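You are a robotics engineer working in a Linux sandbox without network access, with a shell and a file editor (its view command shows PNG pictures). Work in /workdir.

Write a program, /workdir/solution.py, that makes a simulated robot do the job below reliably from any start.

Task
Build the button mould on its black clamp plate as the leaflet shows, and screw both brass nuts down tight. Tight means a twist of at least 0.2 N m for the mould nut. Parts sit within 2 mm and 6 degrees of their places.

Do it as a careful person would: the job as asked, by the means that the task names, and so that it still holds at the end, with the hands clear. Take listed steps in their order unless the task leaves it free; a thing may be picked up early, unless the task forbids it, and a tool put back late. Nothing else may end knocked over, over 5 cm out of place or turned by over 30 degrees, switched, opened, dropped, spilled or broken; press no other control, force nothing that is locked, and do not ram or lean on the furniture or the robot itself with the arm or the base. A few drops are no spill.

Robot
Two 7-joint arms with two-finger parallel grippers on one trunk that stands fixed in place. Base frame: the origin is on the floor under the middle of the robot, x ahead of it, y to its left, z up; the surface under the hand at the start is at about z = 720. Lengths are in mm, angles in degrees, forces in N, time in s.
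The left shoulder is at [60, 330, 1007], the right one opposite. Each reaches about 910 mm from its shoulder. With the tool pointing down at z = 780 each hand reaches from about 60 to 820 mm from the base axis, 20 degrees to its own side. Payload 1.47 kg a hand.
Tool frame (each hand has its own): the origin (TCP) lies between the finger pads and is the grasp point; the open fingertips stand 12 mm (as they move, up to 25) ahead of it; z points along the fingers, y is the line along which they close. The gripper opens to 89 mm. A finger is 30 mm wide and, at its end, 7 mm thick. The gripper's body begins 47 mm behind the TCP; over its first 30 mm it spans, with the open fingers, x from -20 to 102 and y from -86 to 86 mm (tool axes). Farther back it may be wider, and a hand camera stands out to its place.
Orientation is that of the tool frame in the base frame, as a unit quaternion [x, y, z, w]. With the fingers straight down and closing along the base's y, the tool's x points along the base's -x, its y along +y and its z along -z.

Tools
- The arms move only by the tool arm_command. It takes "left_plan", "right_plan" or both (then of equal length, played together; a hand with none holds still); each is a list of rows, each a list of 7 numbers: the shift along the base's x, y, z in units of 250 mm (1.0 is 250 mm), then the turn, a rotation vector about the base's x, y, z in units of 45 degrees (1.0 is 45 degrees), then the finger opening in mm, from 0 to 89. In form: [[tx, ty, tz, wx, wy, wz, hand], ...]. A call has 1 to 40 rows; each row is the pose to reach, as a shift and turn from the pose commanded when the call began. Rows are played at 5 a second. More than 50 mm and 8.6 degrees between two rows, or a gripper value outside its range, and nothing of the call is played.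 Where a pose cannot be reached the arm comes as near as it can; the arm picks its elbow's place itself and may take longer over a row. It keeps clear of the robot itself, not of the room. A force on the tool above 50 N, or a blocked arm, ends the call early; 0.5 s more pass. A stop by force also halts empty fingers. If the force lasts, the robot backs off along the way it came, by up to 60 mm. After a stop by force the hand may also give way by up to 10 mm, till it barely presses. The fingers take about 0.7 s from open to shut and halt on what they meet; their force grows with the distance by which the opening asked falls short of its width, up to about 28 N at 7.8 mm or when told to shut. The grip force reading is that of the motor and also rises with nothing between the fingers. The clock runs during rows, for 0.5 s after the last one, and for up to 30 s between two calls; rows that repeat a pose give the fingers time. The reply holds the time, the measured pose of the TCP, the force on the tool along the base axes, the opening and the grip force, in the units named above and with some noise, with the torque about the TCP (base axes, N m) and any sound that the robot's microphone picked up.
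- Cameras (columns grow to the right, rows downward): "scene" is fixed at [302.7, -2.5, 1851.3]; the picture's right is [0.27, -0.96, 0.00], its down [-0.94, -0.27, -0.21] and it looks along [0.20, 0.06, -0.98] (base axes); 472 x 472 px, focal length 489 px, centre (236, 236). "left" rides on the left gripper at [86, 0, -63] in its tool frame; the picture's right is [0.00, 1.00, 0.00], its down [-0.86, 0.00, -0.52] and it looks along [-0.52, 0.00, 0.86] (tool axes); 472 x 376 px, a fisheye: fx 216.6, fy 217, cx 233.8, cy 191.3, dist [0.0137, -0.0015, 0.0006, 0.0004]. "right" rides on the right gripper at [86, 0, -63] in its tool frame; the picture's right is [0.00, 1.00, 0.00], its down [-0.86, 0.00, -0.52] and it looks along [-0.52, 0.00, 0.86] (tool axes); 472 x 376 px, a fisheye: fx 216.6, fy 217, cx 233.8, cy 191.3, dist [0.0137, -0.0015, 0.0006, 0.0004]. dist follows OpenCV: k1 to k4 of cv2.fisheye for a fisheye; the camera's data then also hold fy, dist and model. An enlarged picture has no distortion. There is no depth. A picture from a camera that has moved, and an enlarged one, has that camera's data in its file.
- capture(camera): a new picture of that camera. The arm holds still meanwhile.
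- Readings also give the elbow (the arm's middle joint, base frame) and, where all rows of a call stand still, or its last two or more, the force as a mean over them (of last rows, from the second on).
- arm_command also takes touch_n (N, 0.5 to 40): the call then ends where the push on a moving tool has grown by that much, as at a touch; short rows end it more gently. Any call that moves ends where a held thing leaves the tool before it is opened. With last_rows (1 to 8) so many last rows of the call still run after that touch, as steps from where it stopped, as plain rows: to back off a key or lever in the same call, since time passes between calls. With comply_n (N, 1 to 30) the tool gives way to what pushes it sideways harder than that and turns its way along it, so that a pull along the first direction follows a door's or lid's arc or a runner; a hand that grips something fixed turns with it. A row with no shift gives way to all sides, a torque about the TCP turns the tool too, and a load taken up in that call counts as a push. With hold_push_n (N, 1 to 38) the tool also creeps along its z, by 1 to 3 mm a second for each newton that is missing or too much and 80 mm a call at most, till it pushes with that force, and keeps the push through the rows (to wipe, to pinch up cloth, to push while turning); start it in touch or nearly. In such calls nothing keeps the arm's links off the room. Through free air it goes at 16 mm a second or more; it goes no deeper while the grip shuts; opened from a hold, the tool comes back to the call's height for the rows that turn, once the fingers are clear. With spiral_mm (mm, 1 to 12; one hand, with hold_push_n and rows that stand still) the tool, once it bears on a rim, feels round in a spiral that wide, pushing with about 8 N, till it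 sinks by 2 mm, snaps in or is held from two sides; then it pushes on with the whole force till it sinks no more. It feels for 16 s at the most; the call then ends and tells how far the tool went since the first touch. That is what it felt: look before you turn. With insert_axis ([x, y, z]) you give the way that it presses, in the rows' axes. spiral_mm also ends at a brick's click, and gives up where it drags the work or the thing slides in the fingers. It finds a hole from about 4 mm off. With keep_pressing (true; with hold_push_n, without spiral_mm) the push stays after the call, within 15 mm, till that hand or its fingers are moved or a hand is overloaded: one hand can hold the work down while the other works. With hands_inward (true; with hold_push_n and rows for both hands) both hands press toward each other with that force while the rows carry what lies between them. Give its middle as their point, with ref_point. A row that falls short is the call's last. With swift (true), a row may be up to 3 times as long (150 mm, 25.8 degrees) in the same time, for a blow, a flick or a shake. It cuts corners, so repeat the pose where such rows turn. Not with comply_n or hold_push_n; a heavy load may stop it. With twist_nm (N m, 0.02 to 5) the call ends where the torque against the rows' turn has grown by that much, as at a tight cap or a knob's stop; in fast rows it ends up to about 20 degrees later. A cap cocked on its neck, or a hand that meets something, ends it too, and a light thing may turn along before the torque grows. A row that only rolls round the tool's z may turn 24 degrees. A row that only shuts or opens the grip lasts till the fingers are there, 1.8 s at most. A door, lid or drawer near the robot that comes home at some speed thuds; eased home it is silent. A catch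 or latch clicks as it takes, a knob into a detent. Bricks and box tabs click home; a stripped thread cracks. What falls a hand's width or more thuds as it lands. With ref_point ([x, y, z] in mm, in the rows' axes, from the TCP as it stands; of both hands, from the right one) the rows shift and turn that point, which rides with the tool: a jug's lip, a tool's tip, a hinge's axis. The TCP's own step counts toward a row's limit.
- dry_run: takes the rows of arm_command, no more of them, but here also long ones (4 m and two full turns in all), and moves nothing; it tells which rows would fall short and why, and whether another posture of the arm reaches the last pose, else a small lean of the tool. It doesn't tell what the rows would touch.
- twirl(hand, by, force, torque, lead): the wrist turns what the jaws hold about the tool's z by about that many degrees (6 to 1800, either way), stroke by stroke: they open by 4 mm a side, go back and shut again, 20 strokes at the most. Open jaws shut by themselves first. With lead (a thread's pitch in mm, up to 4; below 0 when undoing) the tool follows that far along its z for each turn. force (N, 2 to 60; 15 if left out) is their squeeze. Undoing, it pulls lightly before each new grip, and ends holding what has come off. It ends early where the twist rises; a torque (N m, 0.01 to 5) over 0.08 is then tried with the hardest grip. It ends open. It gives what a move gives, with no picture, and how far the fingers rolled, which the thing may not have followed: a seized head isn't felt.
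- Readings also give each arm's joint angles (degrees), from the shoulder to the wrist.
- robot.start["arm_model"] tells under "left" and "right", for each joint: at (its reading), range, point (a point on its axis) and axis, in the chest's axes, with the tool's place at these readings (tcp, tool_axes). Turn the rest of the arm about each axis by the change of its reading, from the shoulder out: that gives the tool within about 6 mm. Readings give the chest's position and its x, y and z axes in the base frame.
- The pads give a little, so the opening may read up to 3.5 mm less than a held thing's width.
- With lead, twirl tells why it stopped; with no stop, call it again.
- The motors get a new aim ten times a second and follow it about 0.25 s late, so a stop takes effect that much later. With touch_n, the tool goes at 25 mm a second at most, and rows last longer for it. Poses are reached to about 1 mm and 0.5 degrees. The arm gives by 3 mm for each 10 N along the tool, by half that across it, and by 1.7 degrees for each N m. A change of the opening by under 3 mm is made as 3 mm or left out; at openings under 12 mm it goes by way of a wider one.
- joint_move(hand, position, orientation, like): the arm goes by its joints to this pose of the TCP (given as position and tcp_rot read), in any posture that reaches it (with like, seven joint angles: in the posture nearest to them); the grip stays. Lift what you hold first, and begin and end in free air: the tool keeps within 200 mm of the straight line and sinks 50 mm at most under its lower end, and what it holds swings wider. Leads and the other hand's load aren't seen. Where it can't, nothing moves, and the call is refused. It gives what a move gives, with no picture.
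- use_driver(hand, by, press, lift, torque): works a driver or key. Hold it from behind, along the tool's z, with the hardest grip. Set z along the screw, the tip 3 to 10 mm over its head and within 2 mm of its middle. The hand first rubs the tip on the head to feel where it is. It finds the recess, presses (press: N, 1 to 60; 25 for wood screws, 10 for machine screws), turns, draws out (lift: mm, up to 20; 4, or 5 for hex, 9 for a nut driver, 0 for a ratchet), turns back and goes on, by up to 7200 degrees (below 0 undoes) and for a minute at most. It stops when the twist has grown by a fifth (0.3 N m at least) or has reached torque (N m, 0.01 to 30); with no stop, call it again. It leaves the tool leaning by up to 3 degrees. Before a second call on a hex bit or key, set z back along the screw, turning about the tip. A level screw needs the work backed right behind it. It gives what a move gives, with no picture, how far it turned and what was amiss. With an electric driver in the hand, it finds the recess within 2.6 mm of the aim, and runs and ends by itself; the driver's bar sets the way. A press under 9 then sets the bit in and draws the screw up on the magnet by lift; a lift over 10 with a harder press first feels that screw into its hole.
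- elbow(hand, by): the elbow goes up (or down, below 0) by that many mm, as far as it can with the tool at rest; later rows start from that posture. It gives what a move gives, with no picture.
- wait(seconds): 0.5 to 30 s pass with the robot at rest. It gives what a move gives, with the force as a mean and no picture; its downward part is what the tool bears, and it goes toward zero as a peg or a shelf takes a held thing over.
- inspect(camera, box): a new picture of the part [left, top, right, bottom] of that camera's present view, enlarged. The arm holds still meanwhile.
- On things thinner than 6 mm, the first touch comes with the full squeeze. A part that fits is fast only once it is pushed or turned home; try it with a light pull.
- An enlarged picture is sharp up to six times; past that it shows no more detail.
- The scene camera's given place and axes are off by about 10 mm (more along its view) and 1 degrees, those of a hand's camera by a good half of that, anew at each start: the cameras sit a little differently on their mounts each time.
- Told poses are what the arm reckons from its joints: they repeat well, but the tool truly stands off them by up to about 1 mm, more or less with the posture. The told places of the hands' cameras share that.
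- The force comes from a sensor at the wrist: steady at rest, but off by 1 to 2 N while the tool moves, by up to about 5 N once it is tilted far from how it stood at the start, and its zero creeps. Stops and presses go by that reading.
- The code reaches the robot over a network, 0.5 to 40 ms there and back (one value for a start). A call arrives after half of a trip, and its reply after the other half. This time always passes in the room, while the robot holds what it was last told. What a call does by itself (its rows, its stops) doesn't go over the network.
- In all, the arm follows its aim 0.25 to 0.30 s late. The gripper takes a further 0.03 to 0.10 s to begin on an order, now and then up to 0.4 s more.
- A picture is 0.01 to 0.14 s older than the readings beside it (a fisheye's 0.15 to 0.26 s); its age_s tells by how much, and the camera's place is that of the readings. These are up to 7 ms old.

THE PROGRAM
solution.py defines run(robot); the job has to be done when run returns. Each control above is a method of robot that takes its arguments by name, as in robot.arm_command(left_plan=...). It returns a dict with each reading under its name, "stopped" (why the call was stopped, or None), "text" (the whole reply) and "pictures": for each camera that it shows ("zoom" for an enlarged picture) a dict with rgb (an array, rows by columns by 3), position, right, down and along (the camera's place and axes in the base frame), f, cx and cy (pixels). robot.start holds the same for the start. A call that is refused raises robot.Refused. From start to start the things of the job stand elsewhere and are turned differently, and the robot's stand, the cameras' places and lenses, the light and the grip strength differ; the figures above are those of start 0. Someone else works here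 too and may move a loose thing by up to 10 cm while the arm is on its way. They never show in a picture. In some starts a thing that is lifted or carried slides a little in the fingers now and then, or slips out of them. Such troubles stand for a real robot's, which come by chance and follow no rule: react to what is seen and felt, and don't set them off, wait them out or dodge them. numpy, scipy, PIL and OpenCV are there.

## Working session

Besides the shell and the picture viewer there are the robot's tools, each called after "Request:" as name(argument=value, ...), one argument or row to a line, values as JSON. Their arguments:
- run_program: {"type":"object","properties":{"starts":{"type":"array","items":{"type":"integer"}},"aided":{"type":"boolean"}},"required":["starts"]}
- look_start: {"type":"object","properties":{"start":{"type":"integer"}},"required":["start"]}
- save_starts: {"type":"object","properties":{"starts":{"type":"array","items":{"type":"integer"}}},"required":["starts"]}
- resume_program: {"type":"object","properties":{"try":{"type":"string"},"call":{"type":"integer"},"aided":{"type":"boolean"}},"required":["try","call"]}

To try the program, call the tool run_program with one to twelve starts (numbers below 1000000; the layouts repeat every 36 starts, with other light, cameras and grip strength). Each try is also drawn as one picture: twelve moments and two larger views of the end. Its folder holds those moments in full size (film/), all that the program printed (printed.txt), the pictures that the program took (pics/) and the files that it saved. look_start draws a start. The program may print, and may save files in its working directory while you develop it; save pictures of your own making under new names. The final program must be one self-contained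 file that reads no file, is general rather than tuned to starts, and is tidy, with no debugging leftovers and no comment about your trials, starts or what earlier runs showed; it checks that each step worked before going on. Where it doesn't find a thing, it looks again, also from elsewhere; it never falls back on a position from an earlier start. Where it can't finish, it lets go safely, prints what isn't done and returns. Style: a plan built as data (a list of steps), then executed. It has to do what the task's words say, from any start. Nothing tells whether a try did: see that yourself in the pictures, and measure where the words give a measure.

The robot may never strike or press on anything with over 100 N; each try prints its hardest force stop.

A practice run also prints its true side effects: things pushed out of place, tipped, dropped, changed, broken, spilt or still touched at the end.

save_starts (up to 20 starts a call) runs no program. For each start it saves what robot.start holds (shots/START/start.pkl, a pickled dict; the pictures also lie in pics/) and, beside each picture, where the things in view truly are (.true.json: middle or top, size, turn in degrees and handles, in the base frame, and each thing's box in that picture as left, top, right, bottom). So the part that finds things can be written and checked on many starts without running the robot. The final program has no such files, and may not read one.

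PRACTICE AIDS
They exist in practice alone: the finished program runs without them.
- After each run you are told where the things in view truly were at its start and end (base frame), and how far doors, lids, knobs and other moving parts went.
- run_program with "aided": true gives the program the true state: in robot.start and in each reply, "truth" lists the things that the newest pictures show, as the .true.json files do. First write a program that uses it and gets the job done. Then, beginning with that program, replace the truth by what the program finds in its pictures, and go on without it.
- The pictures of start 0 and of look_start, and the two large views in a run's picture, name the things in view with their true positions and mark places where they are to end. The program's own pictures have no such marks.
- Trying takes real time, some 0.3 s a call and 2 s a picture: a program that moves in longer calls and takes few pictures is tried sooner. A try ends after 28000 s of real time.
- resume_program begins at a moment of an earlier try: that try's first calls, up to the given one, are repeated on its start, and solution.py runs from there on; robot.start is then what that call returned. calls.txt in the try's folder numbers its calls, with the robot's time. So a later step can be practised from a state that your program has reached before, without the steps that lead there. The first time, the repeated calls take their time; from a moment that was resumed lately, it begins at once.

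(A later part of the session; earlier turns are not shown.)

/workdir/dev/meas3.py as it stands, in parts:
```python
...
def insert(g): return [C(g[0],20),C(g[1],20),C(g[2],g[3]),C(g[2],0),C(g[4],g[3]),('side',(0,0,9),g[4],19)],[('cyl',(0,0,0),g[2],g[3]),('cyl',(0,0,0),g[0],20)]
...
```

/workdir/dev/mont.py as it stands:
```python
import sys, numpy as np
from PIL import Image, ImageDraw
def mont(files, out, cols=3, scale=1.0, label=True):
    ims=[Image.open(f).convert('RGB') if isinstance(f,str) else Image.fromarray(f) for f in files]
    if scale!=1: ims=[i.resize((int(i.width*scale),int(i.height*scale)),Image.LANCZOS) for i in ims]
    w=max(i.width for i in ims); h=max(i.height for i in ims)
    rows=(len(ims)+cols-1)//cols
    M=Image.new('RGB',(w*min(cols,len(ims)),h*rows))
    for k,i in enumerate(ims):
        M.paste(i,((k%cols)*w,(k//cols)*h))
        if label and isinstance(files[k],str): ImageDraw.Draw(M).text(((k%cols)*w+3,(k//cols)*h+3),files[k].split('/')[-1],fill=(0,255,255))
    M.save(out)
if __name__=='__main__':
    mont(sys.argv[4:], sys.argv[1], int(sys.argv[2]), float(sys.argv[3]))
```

View /tmp/m.png

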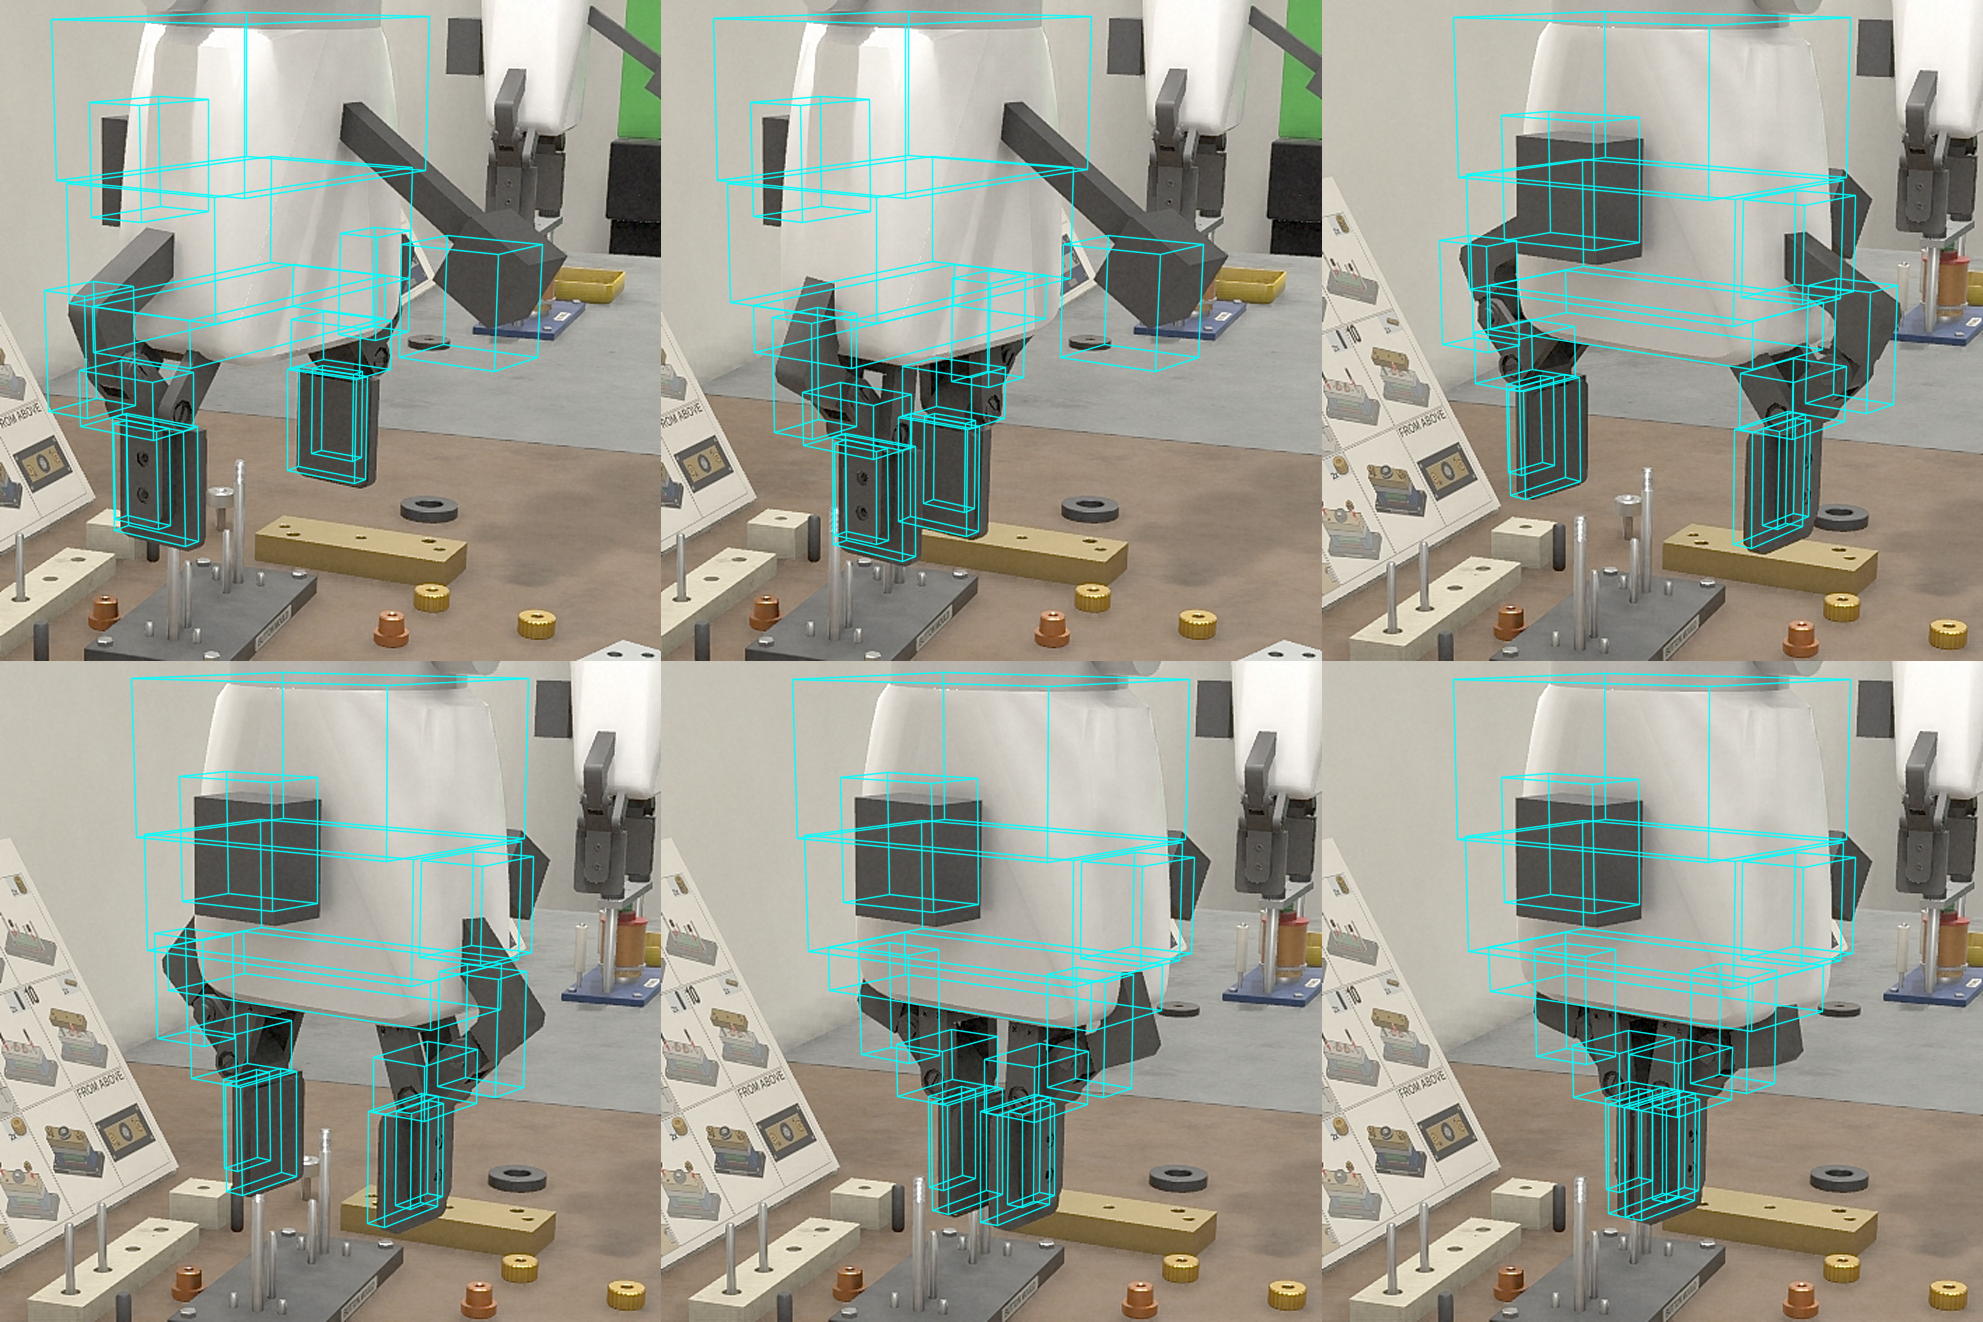

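```bash
mkdir -p /workdir/src; cd /workdir; cat > src/a_base.py <<'EOF'
"""Builds the button mould on its clamp plate and screws both nuts down.

Every thing has a wire model that is fitted to the hand cameras' pictures. The plan (PLAN) is a
list of steps; for each one the program picks a hand and a grip that are in reach and clear of
the neighbours, fetches the part, measures it in the fingers, and feels it home.
Lengths are in mm, angles in degrees, forces in N.
"""
import itertools
from dataclasses import dataclass, field

import cv2
import numpy as np
from scipy.spatial.transform import Rotation

TABLE = 720.0
SIDES = ('left', 'right')


class Trouble(Exception):
    """A step went wrong in a way that a new attempt may mend."""


# ---------------------------------------------------------------------------------- geometry

inv = np.linalg.inv
norm = np.linalg.norm


def pose(place=(0, 0, 0), axes=None):
    frame = np.eye(4)
    frame[:3, 3] = place
    if axes is not None:
        frame[:3, :3] = axes
    return frame


def twist(step):
    """The pose for a shift (first three) and a rotation vector (last three)."""
    return pose(step[:3], Rotation.from_rotvec(step[3:], degrees=True).as_matrix())


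def untwist(frame):
    return np.r_[frame[:3, 3], Rotation.from_matrix(frame[:3, :3]).as_rotvec(degrees=True)]


def upright(x, y, z=TABLE, yaw=0.0):
    return twist([x, y, z, 0, 0, yaw])


def raised(frame, by):
    return pose((0, 0, by)) @ frame


def carry(frame, points):
    return np.asarray(points, float) @ frame[:3, :3].T + frame[:3, 3]


def heading(vector):
    return np.degrees(np.arctan2(vector[1], vector[0]))


def wrap(angle, period=360.0):
    return (angle + period / 2) % period - period / 2


def gap(a, b):
    """Distance of two poses, seen from above."""
    return norm(a[:2, 3] - b[:2, 3])


def tool_axes(yaw, lean=0.0):
    """Fingers down, the camera on the side that yaw names; lean tips the fingers that way."""
    return Rotation.from_euler('ZY', [yaw, -lean], degrees=True).as_matrix() @ np.diag([1., -1, -1])


def lean_of(tool):
    return np.degrees(np.arcsin(tool[2, 0]))
EOF
cat > src/c_arm.py <<'EOF'


# -------------------------------------------------------------------------------------- arms

CAMERA = pose((86, 0, -63.4), np.array([[0, 1, 0], [-.8553, 0, -.5181], [-.5181, 0, .8553]]).T)
UPPER_AND_FOREARM, WRIST_OFFSET, WRIST_TO_TCP = 648.8, 76.0, 247.0
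TRAVEL_Z = 900.0


class Arm:
    """One arm with its gripper and camera. Poses are those of the tool, as the arm tells them."""

    def __init__(self, robot, side):
        self.robot, self.side = robot, side
        self.sign = 1 if side == 'left' else -1
        start = robot.start
        self.shoulder = np.add(start['chest position'], start['arm_model'][side]['point'][0])
        self.lens = start['pictures'][side]
        self.mount = np.eye(4)
        self.take(start)
        self.aim = self.tool
        self.asked = self.opening

    def take(self, reply):
        def read(name):
            return np.array(reply[f'{self.side}_{name}'], float)
        self.tool = pose(read('position'), Rotation.from_quat(read('tcp_rot')).as_matrix())
        self.force, self.moment = read('force'), read('moment')
        self.opening, self.joints = float(read('opening')), read('joint angles')
        return reply

    def bearing(self, tool):
        return heading(tool[:3, 3] - WRIST_TO_TCP * tool[:3, 2] - self.shoulder)

    def roll(self, tool):
        """How far the last joint stands from the middle of its range."""
        return wrap(heading(tool[:3, 0]) - self.bearing(tool))

    def spare_reach(self, tool):
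        out = tool[:3, 3] - WRIST_TO_TCP * tool[:3, 2] - self.shoulder
        along = out @ tool[:3, 2]
        return UPPER_AND_FOREARM - np.hypot(norm(out - along * tool[:3, 2]) - WRIST_OFFSET, along)

    def play(self, poses, opening=None, **options):
        """One call through these poses; returns why it ended early, or None."""
        if opening is not None:
            self.asked = float(np.clip(opening, 0, 89))
        rows = []
        for target in poses:
            turn = Rotation.from_matrix(target[:3, :3] @ self.aim[:3, :3].T).as_rotvec(degrees=True)
            rows.append([*((target[:3, 3] - self.aim[:3, 3]) / 250), *(turn / 45), self.asked])
        reply = self.take(self.robot.arm_command(**{f'{self.side}_plan': rows}, **options))
        self.aim = self.tool if reply['stopped'] else poses[-1]
        return reply['stopped']

    def line(self, start, end, step, turn=8.0):
        """Poses from start to end; the yaw goes the way that the last joint can."""
        def numbers(tool, roll):
            yaw = heading(tool[:3, 0])
            yaw += 360 * round((self.bearing(tool) + roll - yaw) / 360)
            plain = tool_axes(yaw, lean_of(tool))
            return np.r_[tool[:3, 3], yaw, lean_of(tool), untwist(pose(axes=plain.T @ tool[:3, :3]))[3:]]
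        a, b = numbers(start, self.roll(start)), numbers(end, self.roll(end))
        count = int(max(1, np.ceil(norm((b - a)[:3]) / step), np.ceil(norm((b - a)[3:]) / turn)))
        return [pose(v[:3], tool_axes(*v[3:5])) @ twist([0, 0, 0, *v[5:]])
                for v in np.linspace(a, b, count + 1)[1:]]

    def go(self, *waypoints, step=45.0, opening=None, rest=1, **options):
        """Straight lines through the waypoints; returns why it ended early, or None."""
        poses = []
        for start, end in zip((self.aim, *waypoints), waypoints):
            poses += self.line(start, end, step)
        poses += [poses[-1]] * rest
        while poses:
            turns = [norm(untwist(inv(self.aim) @ target)[3:]) for target in poses[:40]]
            count = next((i for i, turn in enumerate(turns) if turn > 165), len(turns))
            stopped = self.play(poses[:count], opening, **options)
            if stopped:
                return stopped
            poses = poses[count:]
        return None

    def move(self, *waypoints, **options):
        stopped = self.go(*waypoints, **options)
        miss = untwist(inv(waypoints[-1]) @ self.tool)
        if stopped or norm(miss[:3]) > 4 or norm(miss[3:]) > 2:
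            self.aim = self.tool
            raise Trouble(f'the {self.side} hand did not get there ({stopped or "out of reach"})')

    def travel(self, target, height=TRAVEL_Z, **options):
        """Up, across and down."""
        up = raised(self.aim, max(0, height - self.aim[2, 3]))
        over = raised(target, max(0, height - target[2, 3]))
        self.move(up, over, target, **options)

    def fingers(self, opening):
        self.play([self.aim] * 2, opening)

    def rest(self):
        self.take(self.robot.wait(seconds=0.5))

    def park(self):
        """Out to the arm's own side, and into the posture with the elbow up."""
        home = pose(self.shoulder * [1, 1, 0] + [400, self.sign * 130, 980], tool_axes(self.sign * 18))
        if norm(self.aim[:3, 3] - home[:3, 3]) > 5:
            self.travel(home)
        if abs(self.joints[2]) > 50:
            self.take(self.robot.joint_move(
                hand=self.side, position=list(home[:3, 3]),
                orientation=list(Rotation.from_matrix(home[:3, :3]).as_quat()),
                like=[-18, 0, 0, 120, 0, 60, 0]))
            self.aim = self.tool

    def camera(self):
        return self.tool @ CAMERA @ self.mount

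    def look(self, points):
        """An enlarged picture that holds these points, as far as the lens shows them."""
        seen = carry(inv(self.camera()), points)
        flat = np.clip(seen[:, :2] / np.maximum(seen[:, 2:], 1), (-1.5, -1.15), (1.5, 1.0))
        low, high = flat.min(0), flat.max(0)
        half = np.maximum((high - low) / 2, 0.17)
        corners = (low + high) / 2 + half * np.array([[-1, -1], [1, -1], [-1, 1], [1, 1]])
        radius = np.maximum(norm(corners, axis=1, keepdims=True), 1e-6)
        lens = self.lens
        u, v = (corners * np.arctan(radius) / radius * lens['f'] + (lens['cx'], lens['cy'])).T
        rows, columns = lens['rgb'].shape[:2]
        box = np.clip([max(u[0], u[2]), max(v[0], v[1]), min(u[1], u[3]), min(v[2], v[3])],
                      0, [columns, rows] * 2)
        reply = self.robot.inspect(camera=self.side, box=[float(edge) for edge in box])
        return View(reply['pictures']['zoom'], self)


def overhead(point, height, yaw, lean):
    """The tool pose that puts the camera that high over a point."""
    axes = tool_axes(yaw, lean)
    return pose(np.add(point, (0, 0, height)) - axes @ CAMERA[:3, 3], axes)


def square(point, half):
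    return np.add(point, [(a * half, b * half, 0) for a in (-1, 1) for b in (-1, 1)])
EOF
cat > dev/collect.py <<'EOF'
import pickle, time
exec(open('/workdir/src/a_base.py').read()); exec(open('/workdir/src/c_arm.py').read())
PICS=[]; TRUTH={}
LOG=open('log.txt','w')
def log(*a): print(*a,file=LOG,flush=True)
class View:
    def __init__(s,pic,arm):
        pic=dict(pic); pic.update(side=arm.side,opening=arm.opening,tool=arm.tool,joints=arm.joints,tag=TAG[0]); PICS.append(pic)
        log(TAG[0],arm.side,np.round(arm.tool[:3,3]),round(arm.roll(arm.tool)),round(arm.spare_reach(arm.tool)),arm.joints,pic['f'])
TAG=['']
class Spy:
    def __init__(s,r): s.r=r; s.start=r.start; s.note(r.start)
    def note(s,reply):
        for t in reply.get('truth',[]): TRUTH.setdefault((t['name'],tuple(t['centre'])),(len(PICS),t))
        return reply
    def __getattr__(s,n): return lambda **k: s.note(getattr(s.r,n)(**k))
def run(robot):
    robot=Spy(robot)
    arms=[Arm(robot,s) for s in SIDES]
    for a in arms: a.park(); log(a.joints)
    pins=[k[1] for k in TRUTH if k[0]=='ejector pin']
    for a in arms:
        for x,y in ((400,410),(400,140),(750,140),(750,410)):
            P=np.array([x,y*a.sign,TABLE]); TAG[0]='survey'
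            a.travel(overhead(P,340,0,15))
            for q in square(P,80): a.look(square(q,125))
        pins=[k[1] for k in TRUTH if k[0]=='ejector pin']
        if not pins: a.park(); continue
        M=np.array([pins[0][0]-125,round((pins[0][1]-58)/50)*50. if len(pins)<2 else np.mean([p[1] for p in pins[:2]])-58,TABLE+14])
        az=heading(M-a.shoulder)
        for roll,lean in ((-110,0),(-55,15),(0,30),(0,5),(55,15),(110,0)):
            TAG[0]='calib'
            R=tool_axes(az+roll,lean)
            T=pose(M-R@(CAMERA[:3,3]+CAMERA[:3,:3]@[0,-55,215]),R)
            T=raised(T,max(0,870-T[2,3]))
            while a.spare_reach(T)<15: T=pose(-10*np.array([np.cos(np.radians(az)),np.sin(np.radians(az)),0]))@T
            a.travel(T,height=870)
            for s in(1,-1): a.look(np.vstack([square(M+[0,s*55,0],55),square(M+[0,s*63,92],8)]))
        a.park(); log(a.joints)
    pickle.dump((PICS,TRUTH),open('pics.pkl','wb'))
EOF
cat > solution.py <<'EOF'
exec(open('/workdir/dev/collect.py').read())
EOF
```

```text
(no output)
```

Request:
run_program(
  starts=[0,13],
  aided=true,
)

```text
start 0: the program ran to its end; ended at 76 s after 82 calls; force stops 0; side effects: none; picture: runs/007_start0/film.png
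truly, at the start (base frame, mm): ejector plate middle [343.0, 226.0, 725.0], turned -14.0 degrees; retainer plate middle [615.0, 475.0, 725.0], turned -145.0 degrees; core plate middle [578.0, 262.0, 729.0], turned 164.0 degrees; cavity plate middle [572.0, -297.0, 731.0], turned -164.0 degrees; riser block middle [762.0, 376.0, 738.0], turned 140.0 degrees; ejector pin middle [735.0, 132.0, 754.0], turned -90.0 degrees; return spring middle [674.0, -97.0, 728.0], turned -150.0 degrees; core insert middle [371.0, -15.0, 730.0], turned -139.0 degrees; guide pillar middle [711.0, -209.0, 738.0], turned -102.0 degrees; riser block middle [734.0, 213.0, 738.0], turned -170.0 degrees; ejector pin middle [735.0, 84.0, 754.0], turned -90.0 degrees; return spring middle [485.0, -148.0, 728.0], turned -48.0 degrees; core insert middle [864.0, -176.0, 730.0], turned 170.0 degrees; guide pillar middle [450.0, 86.0, 738.0], turned 80.0 degrees; sprue bush middle [672.0, -4.0, 737.0], turned 141.0 degrees; locating ring middle [632.0, -182.0, 725.0], turned -56.0 degrees
truly, at the end (base frame, mm): ejector plate middle [343.0, 226.0, 725.0], turned -14.0 degrees; retainer plate middle [615.0, 475.0, 725.0], turned -145.0 degrees; core plate middle [578.0, 262.0, 729.0], turned 164.0 degrees; cavity plate middle [572.0, -297.0, 731.0], turned -164.0 degrees; riser block middle [762.0, 376.0, 738.0], turned 140.0 degrees; ejector pin middle [735.0, 132.0, 754.0], turned -90.0 degrees; return spring middle [674.0, -97.0, 728.0], turned -150.0 degrees; core insert middle [371.0, -15.0, 730.0], turned -139.0 degrees; guide pillar middle [711.0, -209.0, 738.0], turned -102.0 degrees; riser block middle [734.0, 213.0, 738.0], turned -170.0 degrees; ejector pin middle [735.0, 84.0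, 754.0], turned -90.0 degrees; return spring middle [485.0, -148.0, 728.0], turned -48.0 degrees; core insert middle [864.0, -176.0, 730.0], turned 170.0 degrees; guide pillar middle [450.0, 86.0, 738.0], turned 80.0 degrees; sprue bush middle [672.0, -4.0, 737.0], turned 141.0 degrees; locating ring middle [632.0, -182.0, 725.0], turned -56.0 degrees

start 13: the program ran to its end; ended at 77 s after 82 calls; force stops 0; side effects: none; picture: runs/007_start13/film.png
truly, at the start (base frame, mm): ejector plate middle [444.0, 206.0, 725.0], turned 91.0 degrees; retainer plate middle [611.0, 422.0, 725.0], turned -51.0 degrees; core plate middle [651.0, 261.0, 729.0], turned -75.0 degrees; cavity plate middle [684.0, -107.0, 731.0], turned -21.0 degrees; riser block middle [558.0, 216.0, 738.0], turned -165.0 degrees; ejector pin middle [785.0, 132.0, 754.0], turned -90.0 degrees; return spring middle [529.0, 159.0, 728.0], turned 153.0 degrees; core insert middle [561.0, 25.0, 730.0], turned 130.0 degrees; guide pillar middle [731.0, 54.0, 738.0], turned -131.0 degrees; riser block middle [777.0, 309.0, 738.0], turned 81.0 degrees; ejector pin middle [785.0, 84.0, 754.0], turned -90.0 degrees; return spring middle [540.0, -202.0, 728.0], turned 9.0 degrees; core insert middle [734.0, -211.0, 730.0], turned -10.0 degrees; guide pillar middle [566.0, -118.0, 738.0], turned -169.0 degrees; sprue bush middle [553.0, 119.0, 737.0], turned -44.0 degrees; locating ring middle [628.0, -255.0, 725.0], turned 84.0 degrees
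truly, at the end (base frame, mm): ejector plate middle [444.0, 206.0, 725.0], turned 91.0 degrees; retainer plate middle [611.0, 422.0, 725.0], turned -51.0 degrees; core plate middle [651.0, 261.0, 729.0], turned -75.0 degrees; cavity plate middle [684.0, -107.0, 731.0], turned -21.0 degrees; riser block middle [558.0, 216.0, 738.0], turned -165.0 degrees; ejector pin middle [785.0, 132.0, 754.0], turned -90.0 degrees; return spring middle [529.0, 159.0, 728.0], turned 153.0 degrees; core insert middle [561.0, 25.0, 730.0], turned 130.0 degrees; guide pillar middle [731.0, 54.0, 738.0], turned -131.0 degrees; riser block middle [777.0, 309.0, 738.0], turned 81.0 degrees; ejector pin middle [785.0, 84.0, 754.0], turned -90.0 degrees; return spring middle [540.0, -202.0, 728.0], turned 9.0 degrees; core insert middle [734.0, -211.0, 730.0], turned -10.0 degrees; guide pillar middle [566.0, -118.0, 738.0], turned -169.0 degrees; sprue bush middle [553.0, 119.0, 737.0], turned -44.0 degrees; locating ring middle [628.0, -255.0, 725.0], turned 84.0 degrees
```

```bash
cd /workdir; d=$(ls -d runs/* | tail -1); awk 'NR%4==1' $d/log.txt; python3 - <<EOF
import pickle,sys
sys.path.insert(0,'dev')
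from mont import mont
P,T=pickle.load(open('$d/pics.pkl','rb'))
mont([p['rgb'] for p in P[:28]],'/tmp/m.png',7,0.55)
print(len(T))
EOF
```

```text
[ 23.7 -12.4 -38.8 125.   -8.5  65.3   7.2]
survey left [333. 410. 976.] -21 408 [ 13.6 -59.  -27.6 159.1 -25.3  62.8   4.4] 519.9
survey left [333. 140. 977.] 42 364 [ 31.8 -37.6   7.8 151.7  -5.8  54.   41.5] 519.2
survey left [683. 139. 977.] 19 97 [19.6 24.8 -1.4 86.8 -5.2 54.2 20.9] 519.9
survey left [684. 410. 976.] -8 122 [ -0.2  19.8  -8.9  94.6   6.5  51.1 -11.6] 519.9
calib left [650. 109. 873.] -65 116 [  4.3  32.1  15.2  92.6   7.1  49.6 -67.5] 836.3
calib left [629.  64. 881.] 0 107 [28.5 31.3 -4.4 89.9  2.7 53.7 -1.6] 710.3
calib left [658.  28. 883.] 112 42 [ 40.2  47.7 -23.2  64.   17.9  71.6 103.2] 640.4
survey right [ 333. -410.  976.] 21 407 [ 17.  -60.6 -30.2 158.8 -28.3  64.3   6.8] 598.3
survey right [ 333. -140.  976.] -42 365 [ 36.1 -37.5   3.8 151.9  -8.8  54.1  43.8] 598.3
survey right [ 683. -140.  976.] -19 98 [23.5 24.8 -6.4 87.2 -2.4 53.8 19.1] 597.0
survey right [ 683. -411.  976.] 8 123 [  3.8  20.  -13.8  94.8   8.9  51.1 -13.3] 598.3
calib right [630.  55. 883.] -112 26 [ 40.8  51.5 -13.2  55.2  10.7  74.2 107.2] 616.8
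calib right [581.   0. 870.] 0 219 [ 23.6  20.8   8.  120.2 -11.2   9.4   8.5] 728.3
calib right [657. -10. 873.] 64 68 [  6.3  44.2  26.4  76.2  -5.8  56.  -59.5] 888.2
16
```

View /tmp/m.png

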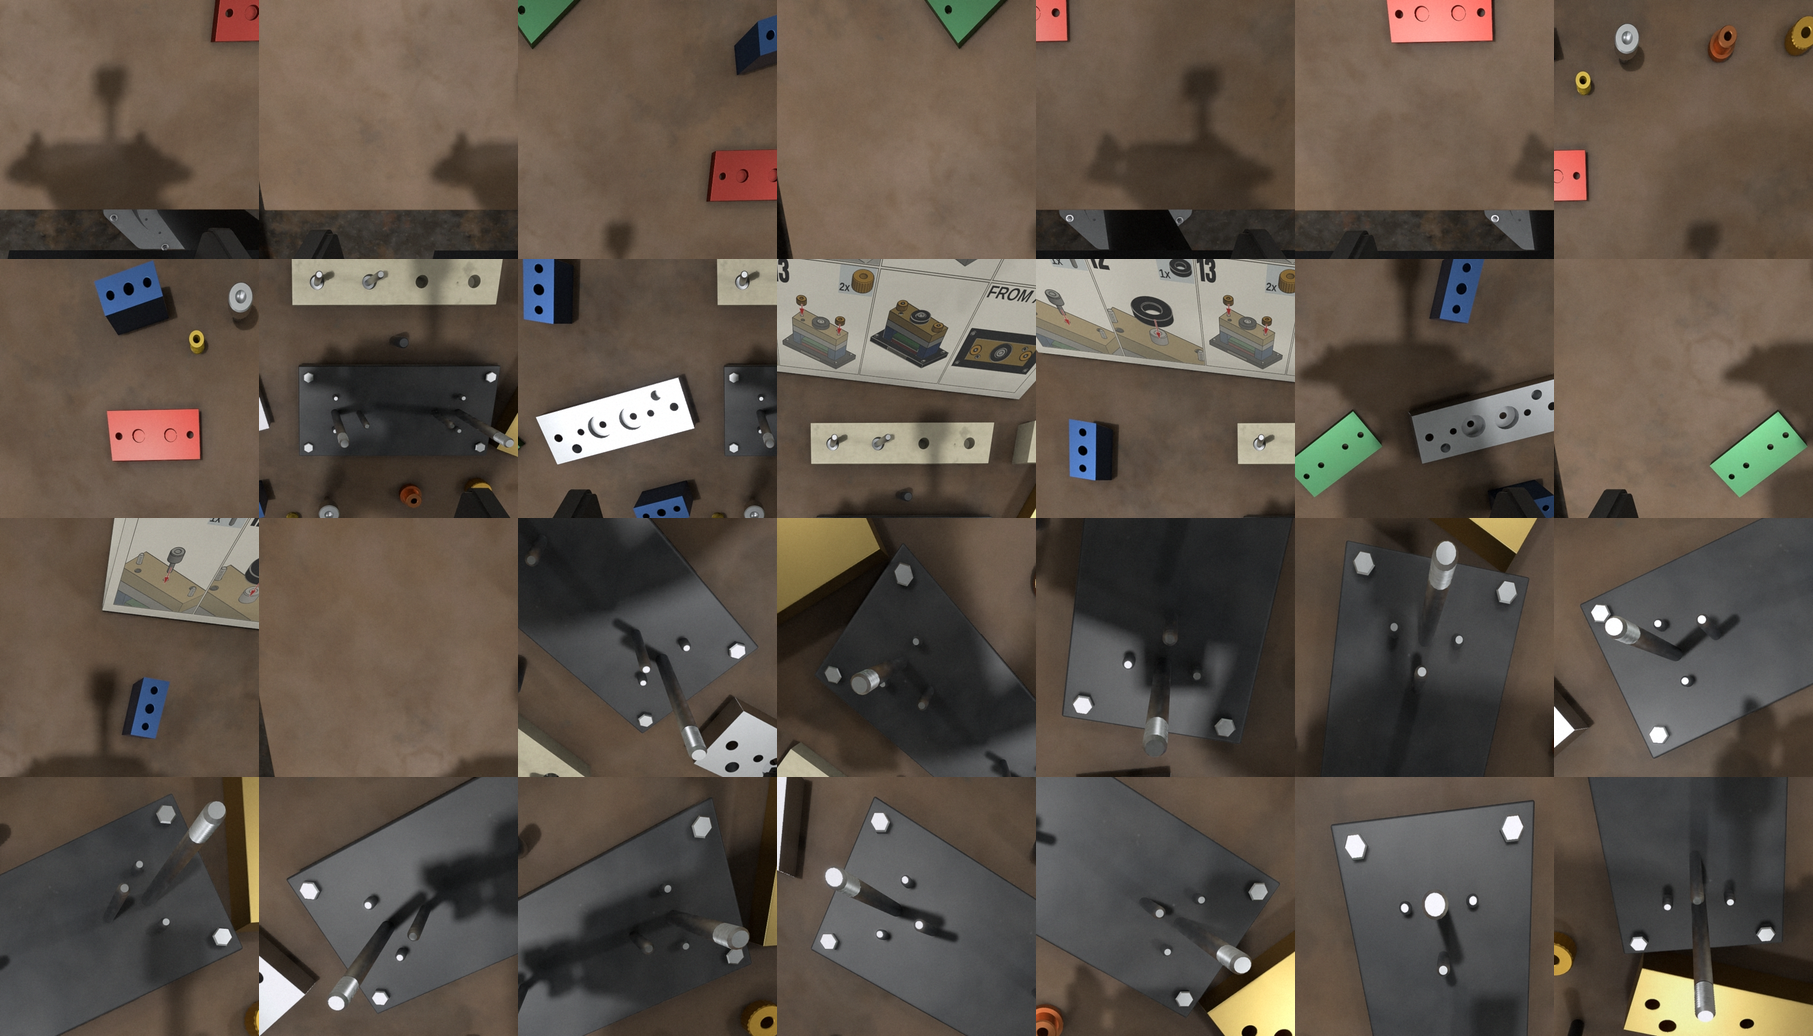

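```bash
cd /workdir && ls && ls dev src runs && cat src/a_base.py src/c_arm.py
```

```text
dev
pics
runs
shots
solution.py
src
start0
dev:
__pycache__
collect.py
lib0.py
meas0.py
meas1.py
meas2.py
meas3.py
meas4.py
mont.py
vis0.py

runs:
002_start0
003_start0
004_start0
005_start16
006_start0
007_start0
007_start13

src:
a_base.py
c_arm.py
"""Builds the button mould on its clamp plate and screws both nuts down.

Every thing has a wire model that is fitted to the hand cameras' pictures. The plan (PLAN) is a
list of steps; for each one the program picks a hand and a grip that are in reach and clear of
the neighbours, fetches the part, measures it in the fingers, and feels it home.
Lengths are in mm, angles in degrees, forces in N.
"""
import itertools
from dataclasses import dataclass, field

import cv2
import numpy as np
from scipy.spatial.transform import Rotation

TABLE = 720.0
SIDES = ('left', 'right')


class Trouble(Exception):
    """A step went wrong in a way that a new attempt may mend."""


# ---------------------------------------------------------------------------------- geometry

inv = np.linalg.inv
norm = np.linalg.norm


def pose(place=(0, 0, 0), axes=None):
    frame = np.eye(4)
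    frame[:3, 3] = place
    if axes is not None:
        frame[:3, :3] = axes
    return frame


def twist(step):
    """The pose for a shift (first three) and a rotation vector (last three)."""
    return pose(step[:3], Rotation.from_rotvec(step[3:], degrees=True).as_matrix())


def untwist(frame):
    return np.r_[frame[:3, 3], Rotation.from_matrix(frame[:3, :3]).as_rotvec(degrees=True)]


def upright(x, y, z=TABLE, yaw=0.0):
    return twist([x, y, z, 0, 0, yaw])


def raised(frame, by):
    return pose((0, 0, by)) @ frame


def carry(frame, points):
    return np.asarray(points, float) @ frame[:3, :3].T + frame[:3, 3]


def heading(vector):
    return np.degrees(np.arctan2(vector[1], vector[0]))


def wrap(angle, period=360.0):
    return (angle + period / 2) % period - period / 2


def gap(a, b):
    """Distance of two poses, seen from above."""
    return norm(a[:2, 3] - b[:2, 3])


def tool_axes(yaw, lean=0.0):
    """Fingers down, the camera on the side that yaw names; lean tips the fingers that way."""
    return Rotation.from_euler('ZY', [yaw, -lean], degrees=True).as_matrix() @ np.diag([1., -1, -1])


def lean_of(tool):
    return np.degrees(np.arcsin(tool[2, 0]))


# -------------------------------------------------------------------------------------- arms

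CAMERA = pose((86, 0, -63.4), np.array([[0, 1, 0], [-.8553, 0, -.5181], [-.5181, 0, .8553]]).T)
UPPER_AND_FOREARM, WRIST_OFFSET, WRIST_TO_TCP = 648.8, 76.0, 247.0
TRAVEL_Z = 900.0


class Arm:
    """One arm with its gripper and camera. Poses are those of the tool, as the arm tells them."""

    def __init__(self, robot, side):
        self.robot, self.side = robot, side
        self.sign = 1 if side == 'left' else -1
        start = robot.start
        self.shoulder = np.add(start['chest position'], start['arm_model'][side]['point'][0])
        self.lens = start['pictures'][side]
        self.mount = np.eye(4)
        self.take(start)
        self.aim = self.tool
        self.asked = self.opening

    def take(self, reply):
        def read(name):
            return np.array(reply[f'{self.side}_{name}'], float)
        self.tool = pose(read('position'), Rotation.from_quat(read('tcp_rot')).as_matrix())
        self.force, self.moment = read('force'), read('moment')
        self.opening, self.joints = float(read('opening')), read('joint angles')
        return reply

    def bearing(self, tool):
        return heading(tool[:3, 3] - WRIST_TO_TCP * tool[:3, 2] - self.shoulder)

    def roll(self, tool):
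        """How far the last joint stands from the middle of its range."""
        return wrap(heading(tool[:3, 0]) - self.bearing(tool))

    def spare_reach(self, tool):
        out = tool[:3, 3] - WRIST_TO_TCP * tool[:3, 2] - self.shoulder
        along = out @ tool[:3, 2]
        return UPPER_AND_FOREARM - np.hypot(norm(out - along * tool[:3, 2]) - WRIST_OFFSET, along)

    def play(self, poses, opening=None, **options):
        """One call through these poses; returns why it ended early, or None."""
        if opening is not None:
            self.asked = float(np.clip(opening, 0, 89))
        rows = []
        for target in poses:
            turn = Rotation.from_matrix(target[:3, :3] @ self.aim[:3, :3].T).as_rotvec(degrees=True)
            rows.append([*((target[:3, 3] - self.aim[:3, 3]) / 250), *(turn / 45), self.asked])
        reply = self.take(self.robot.arm_command(**{f'{self.side}_plan': rows}, **options))
        self.aim = self.tool if reply['stopped'] else poses[-1]
        return reply['stopped']

    def line(self, start, end, step, turn=8.0):
        """Poses from start to end; the yaw goes the way that the last joint can."""
        def numbers(tool, roll):
            yaw = heading(tool[:3, 0])
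            yaw += 360 * round((self.bearing(tool) + roll - yaw) / 360)
            plain = tool_axes(yaw, lean_of(tool))
            return np.r_[tool[:3, 3], yaw, lean_of(tool), untwist(pose(axes=plain.T @ tool[:3, :3]))[3:]]
        a, b = numbers(start, self.roll(start)), numbers(end, self.roll(end))
        count = int(max(1, np.ceil(norm((b - a)[:3]) / step), np.ceil(norm((b - a)[3:]) / turn)))
        return [pose(v[:3], tool_axes(*v[3:5])) @ twist([0, 0, 0, *v[5:]])
                for v in np.linspace(a, b, count + 1)[1:]]

    def go(self, *waypoints, step=45.0, opening=None, rest=1, **options):
        """Straight lines through the waypoints; returns why it ended early, or None."""
        poses = []
        for start, end in zip((self.aim, *waypoints), waypoints):
            poses += self.line(start, end, step)
        poses += [poses[-1]] * rest
        while poses:
            turns = [norm(untwist(inv(self.aim) @ target)[3:]) for target in poses[:40]]
            count = next((i for i, turn in enumerate(turns) if turn > 165), len(turns))
            stopped = self.play(poses[:count], opening, **options)
            if stopped:
                return stopped
            poses = poses[count:]
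        return None

    def move(self, *waypoints, **options):
        stopped = self.go(*waypoints, **options)
        miss = untwist(inv(waypoints[-1]) @ self.tool)
        if stopped or norm(miss[:3]) > 4 or norm(miss[3:]) > 2:
            self.aim = self.tool
            raise Trouble(f'the {self.side} hand did not get there ({stopped or "out of reach"})')

    def travel(self, target, height=TRAVEL_Z, **options):
        """Up, across and down."""
        up = raised(self.aim, max(0, height - self.aim[2, 3]))
        over = raised(target, max(0, height - target[2, 3]))
        self.move(up, over, target, **options)

    def fingers(self, opening):
        self.play([self.aim] * 2, opening)

    def rest(self):
        self.take(self.robot.wait(seconds=0.5))

    def park(self):
        """Out to the arm's own side, and into the posture with the elbow up."""
        home = pose(self.shoulder * [1, 1, 0] + [400, self.sign * 130, 980], tool_axes(self.sign * 18))
        if norm(self.aim[:3, 3] - home[:3, 3]) > 5:
            self.travel(home)
        if abs(self.joints[2]) > 50:
            self.take(self.robot.joint_move(
                hand=self.side, position=list(home[:3, 3]),
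                orientation=list(Rotation.from_matrix(home[:3, :3]).as_quat()),
                like=[-18, 0, 0, 120, 0, 60, 0]))
            self.aim = self.tool

    def camera(self):
        return self.tool @ CAMERA @ self.mount

    def look(self, points):
        """An enlarged picture that holds these points, as far as the lens shows them."""
        seen = carry(inv(self.camera()), points)
        flat = np.clip(seen[:, :2] / np.maximum(seen[:, 2:], 1), (-1.5, -1.15), (1.5, 1.0))
        low, high = flat.min(0), flat.max(0)
        half = np.maximum((high - low) / 2, 0.17)
        corners = (low + high) / 2 + half * np.array([[-1, -1], [1, -1], [-1, 1], [1, 1]])
        radius = np.maximum(norm(corners, axis=1, keepdims=True), 1e-6)
        lens = self.lens
        u, v = (corners * np.arctan(radius) / radius * lens['f'] + (lens['cx'], lens['cy'])).T
        rows, columns = lens['rgb'].shape[:2]
        box = np.clip([max(u[0], u[2]), max(v[0], v[1]), min(u[1], u[3]), min(v[2], v[3])],
                      0, [columns, rows] * 2)
        reply = self.robot.inspect(camera=self.side, box=[float(edge) for edge in box])
        return View(reply['pictures']['zoom'], self)


def overhead(point, height, yaw, lean):
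    """The tool pose that puts the camera that high over a point."""
    axes = tool_axes(yaw, lean)
    return pose(np.add(point, (0, 0, height)) - axes @ CAMERA[:3, 3], axes)


def square(point, half):
    return np.add(point, [(a * half, b * half, 0) for a in (-1, 1) for b in (-1, 1)])
```

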